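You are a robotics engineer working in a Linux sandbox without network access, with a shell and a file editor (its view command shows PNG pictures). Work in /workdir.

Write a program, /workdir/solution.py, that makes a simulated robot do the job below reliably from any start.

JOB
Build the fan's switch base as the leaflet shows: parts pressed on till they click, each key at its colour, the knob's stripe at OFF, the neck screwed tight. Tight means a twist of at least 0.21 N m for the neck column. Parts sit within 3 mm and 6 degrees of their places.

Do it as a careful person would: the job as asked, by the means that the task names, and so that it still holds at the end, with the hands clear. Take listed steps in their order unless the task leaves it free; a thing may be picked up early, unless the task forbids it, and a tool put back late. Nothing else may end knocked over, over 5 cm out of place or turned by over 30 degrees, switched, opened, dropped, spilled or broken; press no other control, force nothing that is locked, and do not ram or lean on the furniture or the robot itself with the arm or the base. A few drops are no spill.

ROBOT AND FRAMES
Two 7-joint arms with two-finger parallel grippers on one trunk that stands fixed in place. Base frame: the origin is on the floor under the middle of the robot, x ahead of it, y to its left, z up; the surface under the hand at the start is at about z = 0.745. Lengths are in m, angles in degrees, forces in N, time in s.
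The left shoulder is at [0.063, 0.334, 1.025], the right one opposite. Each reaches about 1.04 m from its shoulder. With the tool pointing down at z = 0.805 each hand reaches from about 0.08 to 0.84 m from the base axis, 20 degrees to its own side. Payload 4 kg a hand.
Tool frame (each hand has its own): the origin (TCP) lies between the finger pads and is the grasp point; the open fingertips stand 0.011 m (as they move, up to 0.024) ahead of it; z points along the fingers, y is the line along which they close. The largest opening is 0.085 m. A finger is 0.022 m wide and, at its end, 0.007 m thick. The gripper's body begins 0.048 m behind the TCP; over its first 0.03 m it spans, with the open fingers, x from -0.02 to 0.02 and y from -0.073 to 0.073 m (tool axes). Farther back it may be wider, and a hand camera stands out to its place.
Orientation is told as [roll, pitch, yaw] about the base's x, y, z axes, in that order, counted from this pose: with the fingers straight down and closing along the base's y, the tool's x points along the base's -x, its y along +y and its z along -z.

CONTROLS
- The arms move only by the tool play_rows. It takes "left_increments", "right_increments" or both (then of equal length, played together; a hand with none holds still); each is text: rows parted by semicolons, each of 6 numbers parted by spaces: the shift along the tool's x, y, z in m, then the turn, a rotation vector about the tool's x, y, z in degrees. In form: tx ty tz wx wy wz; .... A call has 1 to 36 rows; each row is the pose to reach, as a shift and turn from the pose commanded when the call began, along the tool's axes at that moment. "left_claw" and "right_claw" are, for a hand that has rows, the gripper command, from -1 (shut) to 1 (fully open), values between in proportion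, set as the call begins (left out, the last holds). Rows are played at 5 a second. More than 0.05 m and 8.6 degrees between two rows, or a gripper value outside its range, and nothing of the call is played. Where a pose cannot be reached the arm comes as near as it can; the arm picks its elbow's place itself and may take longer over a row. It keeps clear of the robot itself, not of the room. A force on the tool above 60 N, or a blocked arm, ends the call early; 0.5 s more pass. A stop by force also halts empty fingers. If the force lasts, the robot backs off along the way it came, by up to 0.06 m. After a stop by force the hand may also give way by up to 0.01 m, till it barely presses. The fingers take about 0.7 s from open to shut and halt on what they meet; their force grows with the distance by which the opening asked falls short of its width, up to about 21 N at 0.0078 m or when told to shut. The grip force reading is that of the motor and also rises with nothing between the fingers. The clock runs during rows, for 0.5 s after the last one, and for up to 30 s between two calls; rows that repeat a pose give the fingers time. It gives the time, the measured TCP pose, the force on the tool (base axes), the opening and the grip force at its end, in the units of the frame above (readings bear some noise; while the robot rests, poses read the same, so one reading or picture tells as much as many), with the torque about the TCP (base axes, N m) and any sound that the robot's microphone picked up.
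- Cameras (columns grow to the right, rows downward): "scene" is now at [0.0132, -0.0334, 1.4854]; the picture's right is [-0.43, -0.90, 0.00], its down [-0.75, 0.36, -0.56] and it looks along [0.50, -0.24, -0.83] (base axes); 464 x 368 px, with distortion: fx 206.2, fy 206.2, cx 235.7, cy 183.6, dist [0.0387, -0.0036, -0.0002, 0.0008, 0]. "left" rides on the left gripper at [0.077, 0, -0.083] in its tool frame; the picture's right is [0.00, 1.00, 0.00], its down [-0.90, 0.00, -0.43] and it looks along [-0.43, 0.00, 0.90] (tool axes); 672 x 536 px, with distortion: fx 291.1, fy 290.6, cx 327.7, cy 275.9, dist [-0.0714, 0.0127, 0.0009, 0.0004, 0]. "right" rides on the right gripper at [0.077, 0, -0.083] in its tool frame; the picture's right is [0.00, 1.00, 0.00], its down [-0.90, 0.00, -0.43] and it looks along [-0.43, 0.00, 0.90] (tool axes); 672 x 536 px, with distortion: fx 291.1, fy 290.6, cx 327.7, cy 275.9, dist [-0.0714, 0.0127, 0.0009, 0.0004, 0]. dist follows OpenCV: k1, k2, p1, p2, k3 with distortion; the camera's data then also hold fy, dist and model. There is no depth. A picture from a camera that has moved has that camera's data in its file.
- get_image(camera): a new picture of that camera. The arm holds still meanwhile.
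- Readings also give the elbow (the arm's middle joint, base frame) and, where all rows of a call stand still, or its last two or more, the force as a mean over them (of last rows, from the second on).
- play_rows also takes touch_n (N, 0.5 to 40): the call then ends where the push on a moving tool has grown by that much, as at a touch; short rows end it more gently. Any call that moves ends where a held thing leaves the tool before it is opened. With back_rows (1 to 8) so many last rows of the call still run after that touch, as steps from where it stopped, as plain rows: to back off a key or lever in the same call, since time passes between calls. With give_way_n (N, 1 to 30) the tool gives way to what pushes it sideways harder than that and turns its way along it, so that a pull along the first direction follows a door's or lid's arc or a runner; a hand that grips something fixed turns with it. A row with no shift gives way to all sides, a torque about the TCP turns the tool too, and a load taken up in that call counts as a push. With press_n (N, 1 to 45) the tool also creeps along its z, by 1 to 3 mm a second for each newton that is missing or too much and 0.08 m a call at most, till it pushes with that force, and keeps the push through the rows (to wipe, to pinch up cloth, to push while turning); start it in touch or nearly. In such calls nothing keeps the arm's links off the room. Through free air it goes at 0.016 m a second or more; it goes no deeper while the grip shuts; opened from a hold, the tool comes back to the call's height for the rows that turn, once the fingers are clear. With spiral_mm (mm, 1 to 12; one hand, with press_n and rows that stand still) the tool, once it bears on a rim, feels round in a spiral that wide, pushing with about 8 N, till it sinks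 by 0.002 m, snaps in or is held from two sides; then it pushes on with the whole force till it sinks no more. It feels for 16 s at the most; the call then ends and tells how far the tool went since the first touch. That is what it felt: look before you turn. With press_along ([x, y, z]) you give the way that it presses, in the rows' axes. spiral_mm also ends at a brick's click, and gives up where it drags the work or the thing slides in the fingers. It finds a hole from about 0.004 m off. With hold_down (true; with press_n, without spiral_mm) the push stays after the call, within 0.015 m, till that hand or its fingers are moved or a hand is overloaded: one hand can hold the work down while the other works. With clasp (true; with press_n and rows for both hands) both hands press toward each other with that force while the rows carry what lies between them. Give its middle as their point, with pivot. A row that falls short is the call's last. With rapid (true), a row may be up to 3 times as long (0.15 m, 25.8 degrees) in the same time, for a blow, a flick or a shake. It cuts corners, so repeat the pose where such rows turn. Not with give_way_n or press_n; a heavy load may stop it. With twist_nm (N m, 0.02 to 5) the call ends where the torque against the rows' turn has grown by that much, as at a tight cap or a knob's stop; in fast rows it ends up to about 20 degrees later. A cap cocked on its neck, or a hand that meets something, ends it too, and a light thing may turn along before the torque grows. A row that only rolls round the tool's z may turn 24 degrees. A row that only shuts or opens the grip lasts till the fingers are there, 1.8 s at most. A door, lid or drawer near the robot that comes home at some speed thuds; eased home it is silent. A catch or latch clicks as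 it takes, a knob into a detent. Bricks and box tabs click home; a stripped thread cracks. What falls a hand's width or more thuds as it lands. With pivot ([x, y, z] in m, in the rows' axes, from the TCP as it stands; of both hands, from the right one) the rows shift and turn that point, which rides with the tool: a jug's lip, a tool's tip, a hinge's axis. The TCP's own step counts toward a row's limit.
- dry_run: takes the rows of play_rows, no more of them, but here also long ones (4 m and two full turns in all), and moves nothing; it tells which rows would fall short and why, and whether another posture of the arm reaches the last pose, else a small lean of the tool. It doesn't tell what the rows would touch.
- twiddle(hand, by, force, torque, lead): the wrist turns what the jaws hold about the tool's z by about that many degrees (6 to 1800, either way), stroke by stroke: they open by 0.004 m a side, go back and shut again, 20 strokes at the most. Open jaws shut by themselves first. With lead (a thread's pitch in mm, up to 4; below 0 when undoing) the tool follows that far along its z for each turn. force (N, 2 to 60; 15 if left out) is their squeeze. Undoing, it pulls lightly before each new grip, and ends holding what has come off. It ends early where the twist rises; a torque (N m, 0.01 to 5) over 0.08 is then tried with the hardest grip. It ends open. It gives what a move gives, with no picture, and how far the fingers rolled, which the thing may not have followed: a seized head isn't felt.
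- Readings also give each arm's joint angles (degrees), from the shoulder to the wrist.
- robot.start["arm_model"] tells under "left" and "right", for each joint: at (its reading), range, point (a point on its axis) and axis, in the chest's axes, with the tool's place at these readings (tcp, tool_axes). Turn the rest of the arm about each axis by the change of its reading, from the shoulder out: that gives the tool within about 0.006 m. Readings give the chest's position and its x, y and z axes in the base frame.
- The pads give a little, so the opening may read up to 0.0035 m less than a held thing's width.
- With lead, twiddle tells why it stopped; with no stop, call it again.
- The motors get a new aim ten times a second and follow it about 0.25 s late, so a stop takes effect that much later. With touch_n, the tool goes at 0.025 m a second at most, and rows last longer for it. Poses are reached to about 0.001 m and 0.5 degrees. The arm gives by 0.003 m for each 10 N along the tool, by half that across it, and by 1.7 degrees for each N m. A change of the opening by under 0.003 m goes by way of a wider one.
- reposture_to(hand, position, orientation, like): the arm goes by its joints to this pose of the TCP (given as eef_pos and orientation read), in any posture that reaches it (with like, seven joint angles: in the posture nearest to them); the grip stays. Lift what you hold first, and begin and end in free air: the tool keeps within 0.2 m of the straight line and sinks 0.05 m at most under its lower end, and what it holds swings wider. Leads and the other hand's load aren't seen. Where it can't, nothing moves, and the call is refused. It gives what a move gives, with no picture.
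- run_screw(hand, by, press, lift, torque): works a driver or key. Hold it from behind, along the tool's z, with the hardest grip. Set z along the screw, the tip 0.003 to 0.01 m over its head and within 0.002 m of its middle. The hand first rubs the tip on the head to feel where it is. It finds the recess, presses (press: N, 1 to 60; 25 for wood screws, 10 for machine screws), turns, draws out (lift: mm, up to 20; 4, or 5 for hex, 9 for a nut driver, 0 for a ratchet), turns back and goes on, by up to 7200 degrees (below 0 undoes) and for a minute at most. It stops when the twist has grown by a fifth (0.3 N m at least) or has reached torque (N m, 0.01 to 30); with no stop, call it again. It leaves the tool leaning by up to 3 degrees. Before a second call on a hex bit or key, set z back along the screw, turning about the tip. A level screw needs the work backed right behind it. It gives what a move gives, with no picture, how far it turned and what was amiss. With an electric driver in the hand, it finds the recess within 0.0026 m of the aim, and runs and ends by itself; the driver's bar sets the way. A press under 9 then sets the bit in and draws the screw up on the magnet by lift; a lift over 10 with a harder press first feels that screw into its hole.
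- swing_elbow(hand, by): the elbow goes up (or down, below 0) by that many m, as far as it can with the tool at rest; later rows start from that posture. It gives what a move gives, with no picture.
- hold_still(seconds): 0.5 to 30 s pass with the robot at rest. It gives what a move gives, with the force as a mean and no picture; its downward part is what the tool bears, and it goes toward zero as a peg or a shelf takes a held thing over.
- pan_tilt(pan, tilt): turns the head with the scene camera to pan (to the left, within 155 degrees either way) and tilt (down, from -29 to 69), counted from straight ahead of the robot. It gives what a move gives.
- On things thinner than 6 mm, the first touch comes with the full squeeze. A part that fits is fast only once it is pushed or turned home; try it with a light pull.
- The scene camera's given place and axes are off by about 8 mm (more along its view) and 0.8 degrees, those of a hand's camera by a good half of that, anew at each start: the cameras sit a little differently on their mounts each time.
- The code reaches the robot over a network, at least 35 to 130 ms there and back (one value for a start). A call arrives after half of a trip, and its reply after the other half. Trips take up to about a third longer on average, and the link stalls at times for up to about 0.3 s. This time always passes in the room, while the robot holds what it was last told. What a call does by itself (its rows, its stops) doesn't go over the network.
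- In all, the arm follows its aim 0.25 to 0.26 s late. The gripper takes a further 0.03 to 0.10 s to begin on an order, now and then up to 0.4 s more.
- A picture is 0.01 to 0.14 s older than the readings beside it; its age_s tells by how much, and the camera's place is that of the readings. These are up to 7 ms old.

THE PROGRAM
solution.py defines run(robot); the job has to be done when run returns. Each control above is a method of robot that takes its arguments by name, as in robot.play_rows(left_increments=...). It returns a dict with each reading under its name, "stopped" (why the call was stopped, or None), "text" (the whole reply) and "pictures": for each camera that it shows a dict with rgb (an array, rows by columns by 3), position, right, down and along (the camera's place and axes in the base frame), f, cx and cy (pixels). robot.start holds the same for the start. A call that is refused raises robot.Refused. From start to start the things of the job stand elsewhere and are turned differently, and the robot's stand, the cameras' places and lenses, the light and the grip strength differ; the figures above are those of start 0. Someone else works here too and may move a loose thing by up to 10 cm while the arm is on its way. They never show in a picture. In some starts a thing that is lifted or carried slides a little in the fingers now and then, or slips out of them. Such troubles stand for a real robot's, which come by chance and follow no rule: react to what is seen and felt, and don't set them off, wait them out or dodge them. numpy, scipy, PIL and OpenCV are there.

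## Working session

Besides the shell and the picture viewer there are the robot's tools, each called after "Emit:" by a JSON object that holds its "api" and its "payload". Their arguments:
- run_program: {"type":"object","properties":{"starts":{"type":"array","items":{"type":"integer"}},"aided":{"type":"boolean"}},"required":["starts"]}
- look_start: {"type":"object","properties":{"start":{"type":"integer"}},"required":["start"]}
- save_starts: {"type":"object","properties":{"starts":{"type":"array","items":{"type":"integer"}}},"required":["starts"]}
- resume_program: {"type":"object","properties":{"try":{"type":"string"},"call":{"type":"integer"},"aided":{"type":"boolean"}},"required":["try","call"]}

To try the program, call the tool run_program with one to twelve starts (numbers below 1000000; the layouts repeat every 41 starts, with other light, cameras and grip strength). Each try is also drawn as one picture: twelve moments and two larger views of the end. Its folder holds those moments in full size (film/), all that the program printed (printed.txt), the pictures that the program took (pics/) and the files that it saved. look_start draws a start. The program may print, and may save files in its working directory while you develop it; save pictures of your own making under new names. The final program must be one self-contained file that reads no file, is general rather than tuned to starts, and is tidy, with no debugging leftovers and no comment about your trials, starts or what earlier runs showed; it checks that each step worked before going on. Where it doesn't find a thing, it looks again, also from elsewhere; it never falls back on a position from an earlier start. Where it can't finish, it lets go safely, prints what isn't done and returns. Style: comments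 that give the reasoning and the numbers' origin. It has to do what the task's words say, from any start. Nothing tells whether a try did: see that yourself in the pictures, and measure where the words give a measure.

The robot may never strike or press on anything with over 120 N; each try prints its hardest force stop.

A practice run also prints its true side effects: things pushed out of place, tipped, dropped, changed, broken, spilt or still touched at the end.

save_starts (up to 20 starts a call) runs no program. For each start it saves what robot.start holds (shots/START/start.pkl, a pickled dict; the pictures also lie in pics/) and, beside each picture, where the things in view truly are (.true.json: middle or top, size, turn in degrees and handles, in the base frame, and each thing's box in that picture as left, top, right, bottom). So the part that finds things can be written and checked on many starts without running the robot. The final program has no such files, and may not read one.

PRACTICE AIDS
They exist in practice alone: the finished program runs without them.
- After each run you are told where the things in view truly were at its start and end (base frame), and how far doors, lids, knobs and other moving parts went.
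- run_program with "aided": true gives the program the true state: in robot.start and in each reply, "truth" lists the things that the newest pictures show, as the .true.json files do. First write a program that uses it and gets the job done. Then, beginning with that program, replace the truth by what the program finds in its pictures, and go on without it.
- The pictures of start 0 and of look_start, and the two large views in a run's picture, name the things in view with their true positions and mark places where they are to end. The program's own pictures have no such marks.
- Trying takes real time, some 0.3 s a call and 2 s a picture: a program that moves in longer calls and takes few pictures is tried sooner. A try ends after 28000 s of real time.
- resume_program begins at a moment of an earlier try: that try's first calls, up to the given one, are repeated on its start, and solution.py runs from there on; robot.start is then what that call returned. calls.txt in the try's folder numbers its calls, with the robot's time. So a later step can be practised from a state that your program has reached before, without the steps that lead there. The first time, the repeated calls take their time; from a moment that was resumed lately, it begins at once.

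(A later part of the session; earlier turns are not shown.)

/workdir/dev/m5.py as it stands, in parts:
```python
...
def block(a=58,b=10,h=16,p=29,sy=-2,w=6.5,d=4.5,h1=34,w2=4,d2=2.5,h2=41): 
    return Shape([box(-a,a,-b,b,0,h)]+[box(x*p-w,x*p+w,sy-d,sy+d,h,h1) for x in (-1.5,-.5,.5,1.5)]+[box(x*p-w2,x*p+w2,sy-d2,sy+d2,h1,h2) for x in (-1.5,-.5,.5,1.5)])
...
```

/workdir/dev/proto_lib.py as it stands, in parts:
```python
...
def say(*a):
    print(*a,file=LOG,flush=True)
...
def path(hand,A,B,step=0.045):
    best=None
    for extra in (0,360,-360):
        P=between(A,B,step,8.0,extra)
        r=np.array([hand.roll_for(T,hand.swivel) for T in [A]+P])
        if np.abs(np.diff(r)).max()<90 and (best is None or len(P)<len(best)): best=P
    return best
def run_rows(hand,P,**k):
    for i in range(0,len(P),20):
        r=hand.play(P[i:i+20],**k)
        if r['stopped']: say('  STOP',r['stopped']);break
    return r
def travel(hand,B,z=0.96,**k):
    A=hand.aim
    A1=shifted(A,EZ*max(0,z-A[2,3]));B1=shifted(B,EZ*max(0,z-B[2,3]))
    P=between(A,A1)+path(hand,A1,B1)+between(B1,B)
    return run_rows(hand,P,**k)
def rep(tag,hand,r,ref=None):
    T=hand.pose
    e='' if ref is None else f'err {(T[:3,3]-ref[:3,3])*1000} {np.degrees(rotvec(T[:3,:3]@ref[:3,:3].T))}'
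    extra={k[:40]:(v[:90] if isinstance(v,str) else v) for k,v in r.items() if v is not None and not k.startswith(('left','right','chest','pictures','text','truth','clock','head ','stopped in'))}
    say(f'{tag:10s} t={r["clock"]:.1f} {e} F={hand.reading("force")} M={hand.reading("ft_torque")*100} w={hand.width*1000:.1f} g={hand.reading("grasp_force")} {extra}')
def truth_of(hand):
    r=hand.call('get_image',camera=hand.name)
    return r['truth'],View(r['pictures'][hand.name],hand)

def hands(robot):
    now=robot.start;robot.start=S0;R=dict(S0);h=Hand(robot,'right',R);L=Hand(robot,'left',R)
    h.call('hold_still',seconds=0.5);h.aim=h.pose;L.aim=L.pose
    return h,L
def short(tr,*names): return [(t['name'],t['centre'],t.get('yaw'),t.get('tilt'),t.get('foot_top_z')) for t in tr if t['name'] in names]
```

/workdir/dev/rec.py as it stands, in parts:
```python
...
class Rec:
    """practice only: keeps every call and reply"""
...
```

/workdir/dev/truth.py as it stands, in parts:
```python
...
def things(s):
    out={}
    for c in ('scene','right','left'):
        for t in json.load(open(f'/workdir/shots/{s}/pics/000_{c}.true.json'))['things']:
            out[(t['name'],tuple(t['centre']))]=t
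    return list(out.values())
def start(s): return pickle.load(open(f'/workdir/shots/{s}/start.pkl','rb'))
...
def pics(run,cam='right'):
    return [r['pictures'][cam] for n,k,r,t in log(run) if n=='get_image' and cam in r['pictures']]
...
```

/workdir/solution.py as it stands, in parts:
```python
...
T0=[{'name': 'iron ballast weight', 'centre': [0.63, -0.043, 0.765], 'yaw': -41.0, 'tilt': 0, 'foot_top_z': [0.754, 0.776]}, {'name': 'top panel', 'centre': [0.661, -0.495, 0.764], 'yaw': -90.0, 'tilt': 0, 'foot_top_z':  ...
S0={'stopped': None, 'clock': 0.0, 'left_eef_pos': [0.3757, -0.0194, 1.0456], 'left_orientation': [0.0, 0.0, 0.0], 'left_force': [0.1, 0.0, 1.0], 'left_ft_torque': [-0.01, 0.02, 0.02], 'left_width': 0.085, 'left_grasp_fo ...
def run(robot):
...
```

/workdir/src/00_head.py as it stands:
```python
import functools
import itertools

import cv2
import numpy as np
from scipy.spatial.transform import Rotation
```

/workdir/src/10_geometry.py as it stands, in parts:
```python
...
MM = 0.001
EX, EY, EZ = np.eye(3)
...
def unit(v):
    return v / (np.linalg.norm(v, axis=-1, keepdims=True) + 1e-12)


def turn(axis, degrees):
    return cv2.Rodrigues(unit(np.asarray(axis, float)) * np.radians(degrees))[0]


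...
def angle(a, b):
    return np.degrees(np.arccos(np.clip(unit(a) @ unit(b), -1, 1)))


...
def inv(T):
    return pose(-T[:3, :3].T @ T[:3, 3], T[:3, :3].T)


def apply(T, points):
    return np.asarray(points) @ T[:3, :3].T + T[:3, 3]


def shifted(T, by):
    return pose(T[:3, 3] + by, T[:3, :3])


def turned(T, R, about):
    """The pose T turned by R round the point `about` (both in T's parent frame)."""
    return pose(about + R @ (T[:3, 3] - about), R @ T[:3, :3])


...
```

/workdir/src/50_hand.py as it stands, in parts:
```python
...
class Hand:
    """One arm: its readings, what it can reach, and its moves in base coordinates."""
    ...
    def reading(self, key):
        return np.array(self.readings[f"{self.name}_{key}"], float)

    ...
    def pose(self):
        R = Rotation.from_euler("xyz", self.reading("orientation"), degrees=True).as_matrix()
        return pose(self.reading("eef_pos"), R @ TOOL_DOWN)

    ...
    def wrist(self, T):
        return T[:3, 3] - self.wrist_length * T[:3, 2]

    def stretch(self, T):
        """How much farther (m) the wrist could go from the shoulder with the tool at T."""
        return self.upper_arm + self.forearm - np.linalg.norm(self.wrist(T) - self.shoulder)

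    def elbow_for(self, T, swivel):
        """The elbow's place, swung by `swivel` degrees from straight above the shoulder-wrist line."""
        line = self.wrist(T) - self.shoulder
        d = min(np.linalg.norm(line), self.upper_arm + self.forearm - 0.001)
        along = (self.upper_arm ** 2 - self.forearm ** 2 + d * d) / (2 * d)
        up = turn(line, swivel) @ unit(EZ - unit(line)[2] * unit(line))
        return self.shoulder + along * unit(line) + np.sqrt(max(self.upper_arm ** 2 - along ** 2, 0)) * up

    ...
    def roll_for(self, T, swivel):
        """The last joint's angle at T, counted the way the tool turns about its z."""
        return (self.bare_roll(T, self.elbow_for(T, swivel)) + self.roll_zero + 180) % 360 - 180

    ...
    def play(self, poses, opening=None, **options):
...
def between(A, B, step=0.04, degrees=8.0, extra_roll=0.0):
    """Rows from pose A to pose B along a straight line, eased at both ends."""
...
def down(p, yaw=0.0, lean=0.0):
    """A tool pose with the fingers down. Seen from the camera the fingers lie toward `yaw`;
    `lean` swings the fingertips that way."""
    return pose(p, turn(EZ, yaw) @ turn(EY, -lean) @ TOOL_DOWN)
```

```bash
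cd /workdir; cat runs/015_start34/steps.txt | cut -c1-300| sed 's/stopped in row [0-9]* (right hand): the force on the tool changed.*; the/touch/'
```

```text
shut       t=509.3 err [ 0.7 -1.5  0.1] [-0.2 -0.1 -0.1] F=[-0.6  0.4  0.2] M=[-1. -4.  0.] w=28.0 g=22.7 {}
over       t=515.2 err [ 0.7 -0.1 11.3] [-0.1 -0.   0. ] F=[ 0.2 -0.4 -0.5] M=[-2.  0.  0.] w=28.0 g=23.0 {}
touch      t=518.2 err [-0.4 -0.3  2.8] [-0.1  0.1 -0. ] F=[0.2 1.2 0. ] M=[3. 0. 2.] w=28.0 g=22.8 {'stopped': 'touch'}
  press5 [-1.09, 0.21, 3.97] [-1.  2.  0.] None [ 15.  -44.8  71.1]
  press6 [-0.46, 0.66, 5.36] [ 5.  2. -1.] None [ 15.  -45.   71.1]
  press7 [-0.5, 0.57, 6.55] [4. 3. 3.] None [ 15. -45.  71.]
  press8 [-0.76, 0.69, 7.98] [ 3.  7. -2.] None [ 15.  -44.9  71. ]
  press9 [-0.71, 0.7, 8.31] [0. 0. 0.] None [ 15.  -44.9  71. ]
  press10 [-0.62, 1.02, 8.88] [ 4.  9. -2.] snap [ 14.6 -45.1  69.9]
off None
[('key switch block', [0.569, -0.281, 0.785], -90.0, 0, [0.764, 0.805])] [('speed key', [0.566, -0.238, 0.805], -89.0, 0, [0.798, 0.812]), ('speed key', [0.566, -0.296, 0.805], -89.0, 0, [0.798, 0.812])]
shut       t=534.5 err [-1.5  1.   0. ] [ 0.3 -0.1  0. ] F=[-0.4 -0.6  0.2] M=[-2. -2. -1.] w=27.7 g=22.8 {}
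over       t=537.9 err [-1.5 -0.8 11.6] [ 0.3 -0.1 -0.2] F=[-0.2 -0.8  0. ] M=[2. 0. 0.] w=27.7 g=23.0 {}
touch      t=540.2 err [-0.1  0.5  6.1] [ 0.2 -0.1 -0.3] F=[-0.1 -2.3 -0.5] M=[ 1.  0. -1.] w=27.7 g=22.4 {'stopped': 'touch '}
spiral4    t=548.1 err [-0.1 -0.5  1.4] [ 0.7 -0.1  0.1] F=[-0.5  0.6  0.9] M=[-1.  1.  0.] w=27.7 g=23.1 {'stopped': 'stopped in row 6 (right hand): it sank and bears again, or is held from two sides; the com', 'the right tool went since the first touc': [-0.0002, -0.001, 0.0001]}
  press3 [-0.66, 0.12, 2.91] [ 0.  0. -1.] None [ 43.9 -45.   71.3]
off None
[('key switch block', [0.569, -0.281, 0.785], -90.0, 0, [0.764, 0.805])] [('speed key', [0.566, -0.238, 0.805], -89.0, 0, [0.798, 0.812]), ('speed key', [0.566, -0.296, 0.805], -89.0, 0, [0.798, 0.812]), ('speed key', [0.567, -0.325, 0.806], 91.0, 0, [0.799, 0.813])]
on 26 None True [ 25.4 -45.5  83. ]
  press5 [-1.13, 0.25, 4.14] [-3.  3. -7.] None [ 24.6 -45.   82.4]
  press6 [-1.23, 0.94, 5.64] [ 0.  1. -6.] None [ 24.6 -45.1  82.4]
  press7 [-0.53, 0.3, 6.78] [-2.  0. -5.] None [ 24.6 -45.2  82.3]
  press8 [-1.03, 0.49, 7.81] [ 0.  5. -3.] None [ 24.6 -45.2  82.3]
  press9 [-0.88, 0.29, 8.51] [ 1.  4. -5.] None [ 24.6 -45.2  82.3]
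  press10 [-1.58, 0.53, 10.13] [ 0.  6. -3.] None [ 24.6 -45.1  82.3]
  press11 [-0.83, -0.14, 10.13] [ 0. -1. -4.] None [ 24.6 -45.2  82.3]
  press12 [-0.77, -0.18, 12.21] [ 0.  6. -1.] None [ 24.6 -45.2  82.3]
  press14 [-1.5, -0.07, 13.67] [-1.  2.  1.] None [ 24.7 -45.2  82.2]
  press16 [-0.69, 0.5, 15.57] [ 4.  0. -1.] None [ 24.7 -45.3  82.2]
  press18 [-0.66, -0.13, 17.53] [6. 1. 0.] None [ 24.7 -45.3  82.2]
[('key switch block', [0.569, -0.281, 0.785], -90.0, 0, [0.764, 0.805])] [('speed key', [0.566, -0.238, 0.805], -89.0, 0, [0.798, 0.812]), ('speed key', [0.566, -0.296, 0.805], -89.0, 0, [0.798, 0.812]), ('speed key', [0.567, -0.325, 0.806], 91.0, 5, [0.798, 0.814])]
  press14 [0.2, 0.23, 14.03] [-4. -1. -1.] None [ 24.7 -45.4  82.2]
  press17 [-0.39, 0.15, 16.56] [ 5. -3. -2.] None [ 24.7 -45.4  82.2]
  press20 [-1.08, 0.32, 19.45] [ 1.  2. -1.] None [ 24.7 -45.4  82.1]
off None
[('key switch block', [0.569, -0.281, 0.785], -90.0, 0, [0.764, 0.805])] [('speed key', [0.566, -0.238, 0.805], -89.0, 0, [0.798, 0.812]), ('speed key', [0.566, -0.296, 0.805], -89.0, 0, [0.798, 0.812]), ('speed key', [0.567, -0.325, 0.806], 92.0, 0, [0.799, 0.813])]
on 43.5 None True [ 42.8 -45.1  83.2]
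  press6 [-0.6, -0.19, 4.99] [-3. -1.  2.] None [ 42.7 -44.6  82.9]
  press8 [-0.69, -0.18, 7.6] [ 1. -1. -1.] None [ 42.7 -44.6  82.9]
  press10 [-1.2, -0.26, 8.74] [-4.  4.  4.] snap, pop [ 42.9 -44.7  81.7]
off None
```

```bash
cd /workdir
cat > dev/proto7.py <<'E'
def run(robot):
    robot=Rec(robot);h,L=hands(robot)
    F=pose([0.6112,-0.2808,0.754],turn(EZ,-89))
    def ramp(forces,until,**k):
        for n in forces:
            r=h.play([h.aim]*4,press_n=n,**k);say(f'  press{n}',r.get('right_mean force'),h.reading('ft_torque')*100,r.get('heard'),np.round(apply(inv(F),h.pose[:3,3])*1000,1),h.width,h.reading('orientation'))
            if until in r.get('heard',''): return True
    def state():
        tr,v=truth_of(h);say(short(tr,'key switch block'),[t for t in short(tr,'speed key') if t[1][2]>0.79])
    x,y,z=29,-45,58.5
    T=F@turned(down([x*MM,y*MM,z*MM+0.024],-90),turn(EY,-0.7),np.array([x,y,z])*MM)
    travel(h,shifted(T,EZ*0.005),z=0.9,opening=0.022);state()
    r=h.play(between(h.aim,shifted(T,-EZ*0.004),0.001),touch_n=1.5);rep('on',h,r,T)
    for n in (8,12):
        r=h.play(between(h.aim,shifted(h.aim,-EZ*0.012),0.001),touch_n=n);rep(f'push{n}',h,r,T)
        if 'heard' in r: break
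    state()
    ramp((8,10,12,14,17,20,24),'pop',give_way_n=1)
    r=h.play(between(h.aim,shifted(h.aim,EZ*0.035),0.02));state()
E
cat src/00_head.py src/10_geometry.py src/30_view.py src/50_hand.py dev/rec.py dev/proto_lib.py dev/t34.py dev/s34.py dev/proto7.py > solution.py; sed -n '238,246p' runs/015_start34/calls.txt
```

```text
238 549.4 s play_rows
239 550.8 s play_rows
240 551.9 s play_rows
241 552.0 s get_image
242 553.4 s play_rows
243 556.8 s play_rows
244 558.1 s play_rows
245 559.5 s play_rows
246 560.8 s play_rows
```

Emit:
{"api": "resume_program", "payload": {"try": "015_start34", "call": 241, "aided": true}}

```text
start 34: the program ran to its end; ended at 572 s after 14 calls; force stops 0; side effects: none; picture: runs/016_start34/film.png
truly, at the start (base frame, m): iron ballast weight middle [0.63, -0.043, 0.765], turned -41.0 degrees; top panel middle [0.661, -0.495, 0.764], turned -90.0 degrees; capacitor middle [0.736, -0.358, 0.766], turned 3.0 degrees; key switch block middle [0.504, 0.051, 0.774], turned 152.0 degrees; clockwork timer middle [0.43, -0.117, 0.765], turned -75.0 degrees; neck column middle [0.666, 0.065, 0.796], turned 121.0 degrees; speed key middle [0.531, -0.583, 0.761], turned -141.0 degrees; speed key middle [0.552, -0.398, 0.761], turned 160.0 degrees; speed key middle [0.395, -0.657, 0.752], turned 18.0 degrees; speed key middle [0.478, -0.439, 0.761], turned 78.0 degrees; timer knob middle [0.549, -0.146, 0.762], turned -72.0 degrees; lamp lens middle [0.733, 0.031, 0.761], turned -130.0 degrees; desk fan foot middle [0.613, -0.28, 0.785], turned -90.0 degrees; switch parts board middle [0.613, -0.28, 0.749], turned -90.0 degrees; yellow t-shirt middle [0.561, 0.258, 0.777], its own corners (two of the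 hem, then the upper outer ends) [[0.54, 0.315, 0.746], [0.587, 0.265, 0.746], [0.551, 0.152, 0.749], [0.525, 0.23, 0.746]], the middle of its top edge [0.528, 0.243, 0.804], 18% lying open
truly, at the end (base frame, m): top panel middle [0.612, -0.281, 0.794], turned -89.0 degrees; key switch block middle [0.569, -0.281, 0.784], turned -89.0 degrees; clockwork timer middle [0.632, -0.333, 0.784], turned -89.0 degrees; neck column middle [0.651, -0.28, 0.847], turned -101.0 degrees; speed key middle [0.566, -0.238, 0.805], turned -89.0 degrees; speed key middle [0.552, -0.398, 0.761], turned 160.0 degrees; speed key middle [0.566, -0.296, 0.805], turned -89.0 degrees; speed key middle [0.567, -0.325, 0.805], turned 91.0 degrees; timer knob middle [0.549, -0.146, 0.762], turned -72.0 degrees; desk fan foot middle [0.611, -0.281, 0.785], turned -89.0 degrees; switch parts board middle [0.613, -0.28, 0.749], turned -90.0 degrees; switch base leaflet middle [0.872, -0.303, 0.878], turned -88.0 degrees; yellow t-shirt middle [0.561, 0.258, 0.777], its own corners (two of the hem, then the upper outer ends) [[0.54, 0.315, 0.746], [0.587, 0.265, 0.746], [0.551, 0.152, 0.749], [0.525, 0.23, 0.746]], the middle of its top edge [0.528, 0.243, 0.804], 18% lying open
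```

```bash
cd /workdir; cat runs/016_start34/steps.txt | cut -c1-300| sed 's/stopped in row [0-9]* (right hand): the force on the tool changed.*; the/touch/'; python - <<'E'
import sys; sys.path.insert(0,'dev')
from truth import *
P=pics('016_start34')
cv2.imwrite('dev/v1.png',np.hstack([p['rgb'][::-1,::-1,::-1] for p in P[:2]]))
E
```

```text
[('key switch block', [0.569, -0.281, 0.785], -90.0, 0, [0.764, 0.805])] [('speed key', [0.566, -0.238, 0.805], -89.0, 0, [0.798, 0.812]), ('speed key', [0.566, -0.296, 0.805], -89.0, 0, [0.798, 0.812]), ('speed key', [0.567, -0.325, 0.806], 91.0, 0, [0.799, 0.813])]
on         t=559.8 err [-0.1  0.4  0.5] [-0.1  0.1  0. ] F=[-0.5  0.3  0. ] M=[-1. -3. -1.] w=22.5 g=0.0 {'stopped': 'touch '}
push8      t=561.8 err [-0.2  0.1  0.5] [-0.1  0.1  0. ] F=[-0.5 -0.9  1.6] M=[-1.  0. -4.] w=22.5 g=0.1 {'stopped': 'touch '}
push12     t=564.4 err [ 0.6  0.3 -0.3] [-0.   0.1 -0. ] F=[-0.3 -0.6  1.1] M=[3. 5. 0.] w=21.9 g=0.0 {'stopped': 'touch', 'heard': 'snap'}
[('key switch block', [0.569, -0.281, 0.785], -90.0, 0, [0.764, 0.805])] [('speed key', [0.566, -0.238, 0.805], -89.0, 0, [0.798, 0.812]), ('speed key', [0.566, -0.296, 0.805], -89.0, 0, [0.798, 0.812]), ('speed key', [0.567, -0.325, 0.805], 91.0, 0, [0.798, 0.812])]
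  press8 [-0.53, -0.67, 6.34] [10.  6.  0.] None [ 28.  -44.5  81.9] 0.0226 [   0.6    0.1 -178.9]
  press10 [-1.18, -0.37, 9.22] [ 3.  1. -1.] None [ 28.  -44.4  81.8] 0.0226 [   0.2    0.  -178.9]
  press12 [-0.99, -1.0, 11.51] [ 0.  5. -1.] None [ 27.9 -44.4  81.8] 0.0228 [   0.2    0.  -178.9]
  press14 [-0.75, -0.06, 13.18] [ 2.  2. -1.] None [ 28.  -44.4  81.8] 0.0225 [   0.2    0.1 -178.8]
  press17 [-1.16, 0.16, 15.99] [0. 3. 1.] pop [ 28.  -44.6  81.7] 0.0232 [   0.2    0.2 -178.8]
[('key switch block', [0.569, -0.281, 0.784], -89.0, 0, [0.764, 0.805])] [('speed key', [0.566, -0.238, 0.805], -89.0, 0, [0.798, 0.812]), ('speed key', [0.566, -0.296, 0.805], -89.0, 0, [0.798, 0.812]), ('speed key', [0.567, -0.325, 0.805], 91.0, 0, [0.798, 0.812])]
```

View /workdir/dev/v1.png

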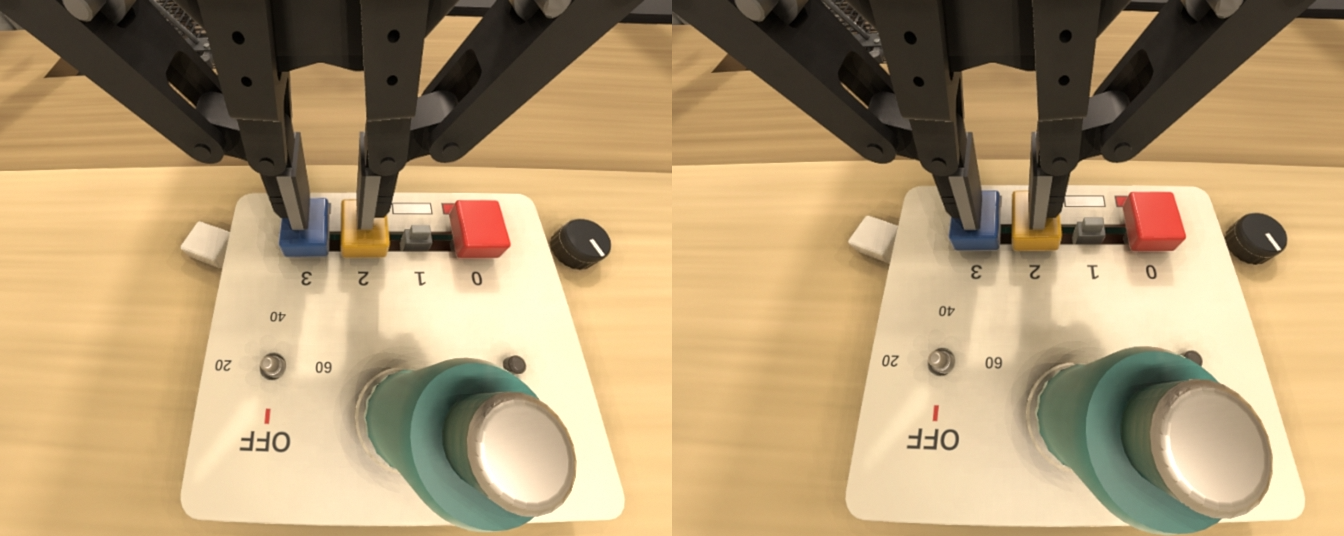

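```bash
cd /workdir
cat > dev/collect.py <<'E'
MOUNT=np.array([0.0769,0,-0.0831]);SIGHT=unit(np.array([-0.1,0,1.0]))
def viewing(p,d,yaw,lean):
    R=down(p,yaw,lean)[:3,:3]
    return pose(np.array(p)-R@(d*SIGHT+MOUNT),R)
def run(robot):
    robot=Rec(robot);R=dict(robot.start);h=Hand(robot,'right',R);L=Hand(robot,'left',R)
    A=L.aim;A1=shifted(A,EZ*max(0,1.1-A[2,3]))
    run_rows(L,between(A,A1)+path(L,A1,down([0.3,0.42,1.1],80)))
    robot.get_image(camera='scene')
    foot=None
    def look(T):
        nonlocal foot
        P=path(h,h.aim,T)
        for i in range(0,len(P),36): r=h.play(P[i:i+36])
        rep('view',h,r,T);say(h.stretch(T),h.swivel,h.reading('joint angles'))
        tr,v=truth_of(h)
        for t in tr:
            if t['name']=='desk fan foot': foot=np.array(t['centre'])
    for r,d,lean,az in [(0.46,0.38,0,-28),(0.46,0.38,0,8),(0.46,0.38,0,44),(0.8,0.4,-24,34),(0.8,0.4,-24,6),(0.8,0.4,-24,-22)]:
        p=np.r_[h.shoulder[:2]+r*np.array([np.cos(np.radians(az)),np.sin(np.radians(az))]),0.745]
        look(viewing(p,d,180+az,lean))
    foot[2]=0.775
    for yaw,lean in [(95,22),(180,-35),(265,22),(200,-5)]:
        look(viewing(foot,0.25 if abs(lean)>10 else 0.22,yaw,lean))
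E
cat src/00_head.py src/10_geometry.py src/30_view.py src/50_hand.py dev/rec.py dev/proto_lib.py dev/collect.py > solution.py
python - <<'E'
import sys; sys.path.insert(0,'dev')
from truth import *
import os; os.chdir('/tmp')
exec(open('/workdir/solution.py').read())
class Rb: pass
for s in (0,9,22):
  rb=Rb();rb.start=start(s);h=Hand(rb,'right',dict(rb.start));L=Hand(rb,'left',dict(rb.start))
  foot=np.array([t for t in things(s) if t['name']=='desk fan foot'][0]['centre']);foot[2]=0.775
  print(s,foot*1000,L.roll_for(down([0.3,0.42,1.1],80),0))
  Ts=[viewing(np.r_[h.shoulder[:2]+r*np.array([np.cos(np.radians(az)),np.sin(np.radians(az))]),0.745],d,180+az,lean) for r,d,lean,az in [(0.46,0.38,0,-28),(0.46,0.38,0,8),(0.46,0.38,0,44),(0.8,0.4,-24,34),(0.8,0.4,-24,6),(0.8,0.4,-24,-22)]]
  Ts+=[viewing(foot,0.25 if abs(lean)>10 else 0.22,yaw,lean) for yaw,lean in [(95,22),(180,-35),(265,22),(200,-5)]]
  for T in Ts[0 if s==0 else 6:]: print('  ',T[:3,3]*1000,round(h.stretch(T),3),round(h.roll_for(T,0)),round(angle(h.wrist(T)-h.elbow_for(T,0),T[:3,2])))
print({tuple(t['centre']) for s in range(41) for t in things(s) if t['name']=='desk fan foot'})
E
```

```text
0 [ 613. -280.  775.] 121.07305359471064
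   [ 432.1 -533.1 1040. ] 0.204 -1 75
   [ 477.2 -276.9 1040. ] 0.204 -1 75
   [ 363.2  -43.1 1040. ] 0.204 -1 75
   [ 589.4   21.3 1017.6] 0.154 -1 50
   [ 695.  -268.8 1017.6] 0.154 -1 50
   [ 652.  -574.5 1017.6] 0.154 -1 50
   [ 614.2 -293.8  948.1] 0.129 70 76
   [ 475.4 -280.   880.9] 0.468 159 14
   [ 614.2 -266.2  948.1] 0.106 -64 82
   [ 550.4 -302.8  905.5] 0.233 -19 51Traceback (most recent call last):
  File "<stdin>", line 8, in <module>
IndexError: list index out of range
```

```bash
cd /workdir; sed -i 's/(95,22),(180,-35),(265,22),(200,-5)/(95,22),(170,-18),(265,22),(225,-10)/' dev/collect.py
cat src/00_head.py src/10_geometry.py src/30_view.py src/50_hand.py dev/rec.py dev/proto_lib.py dev/collect.py > solution.py
python - <<'E'
import sys; sys.path.insert(0,'dev')
from truth import *
import os; os.chdir('/tmp')
exec(open('/workdir/solution.py').read())
class Rb: pass
rb=Rb();rb.start=start(0);h=Hand(rb,'right',dict(rb.start))
for foot in ([.613,-.28,.775],[.713,-.28,.775],[.713,-.38,.775]):
  for T in [viewing(foot,0.25 if abs(lean)>10 else 0.22,yaw,lean) for yaw,lean in [(95,22),(170,-18),(265,22),(225,-10)]]: print('  ',T[:3,3]*1000,round(h.stretch(T),3),round(h.roll_for(T,0)),round(angle(h.wrist(T)-h.elbow_for(T,0),T[:3,2])))
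E
```

```text
   [ 614.2 -293.8  948.1] 0.129 70 76
   [ 513.9 -262.5  916.5] 0.321 34 32
   [ 614.2 -266.2  948.1] 0.106 -64 82
   [ 558.  -335.   899.2] 0.241 -57 48
   [ 714.2 -293.8  948.1] 0.035 77 91
   [ 613.9 -262.5  916.5] 0.232 27 39
   [ 714.2 -266.2  948.1] 0.015 -73 101
   [ 658.  -335.   899.2] 0.147 -54 58
   [ 714.2 -393.8  948.1] 0.018 71 100
   [ 613.9 -362.5  916.5] 0.24 11 37
   [ 714.2 -366.2  948.1] 0.034 -79 92
   [ 658.  -435.   899.2] 0.132 -64 61
```

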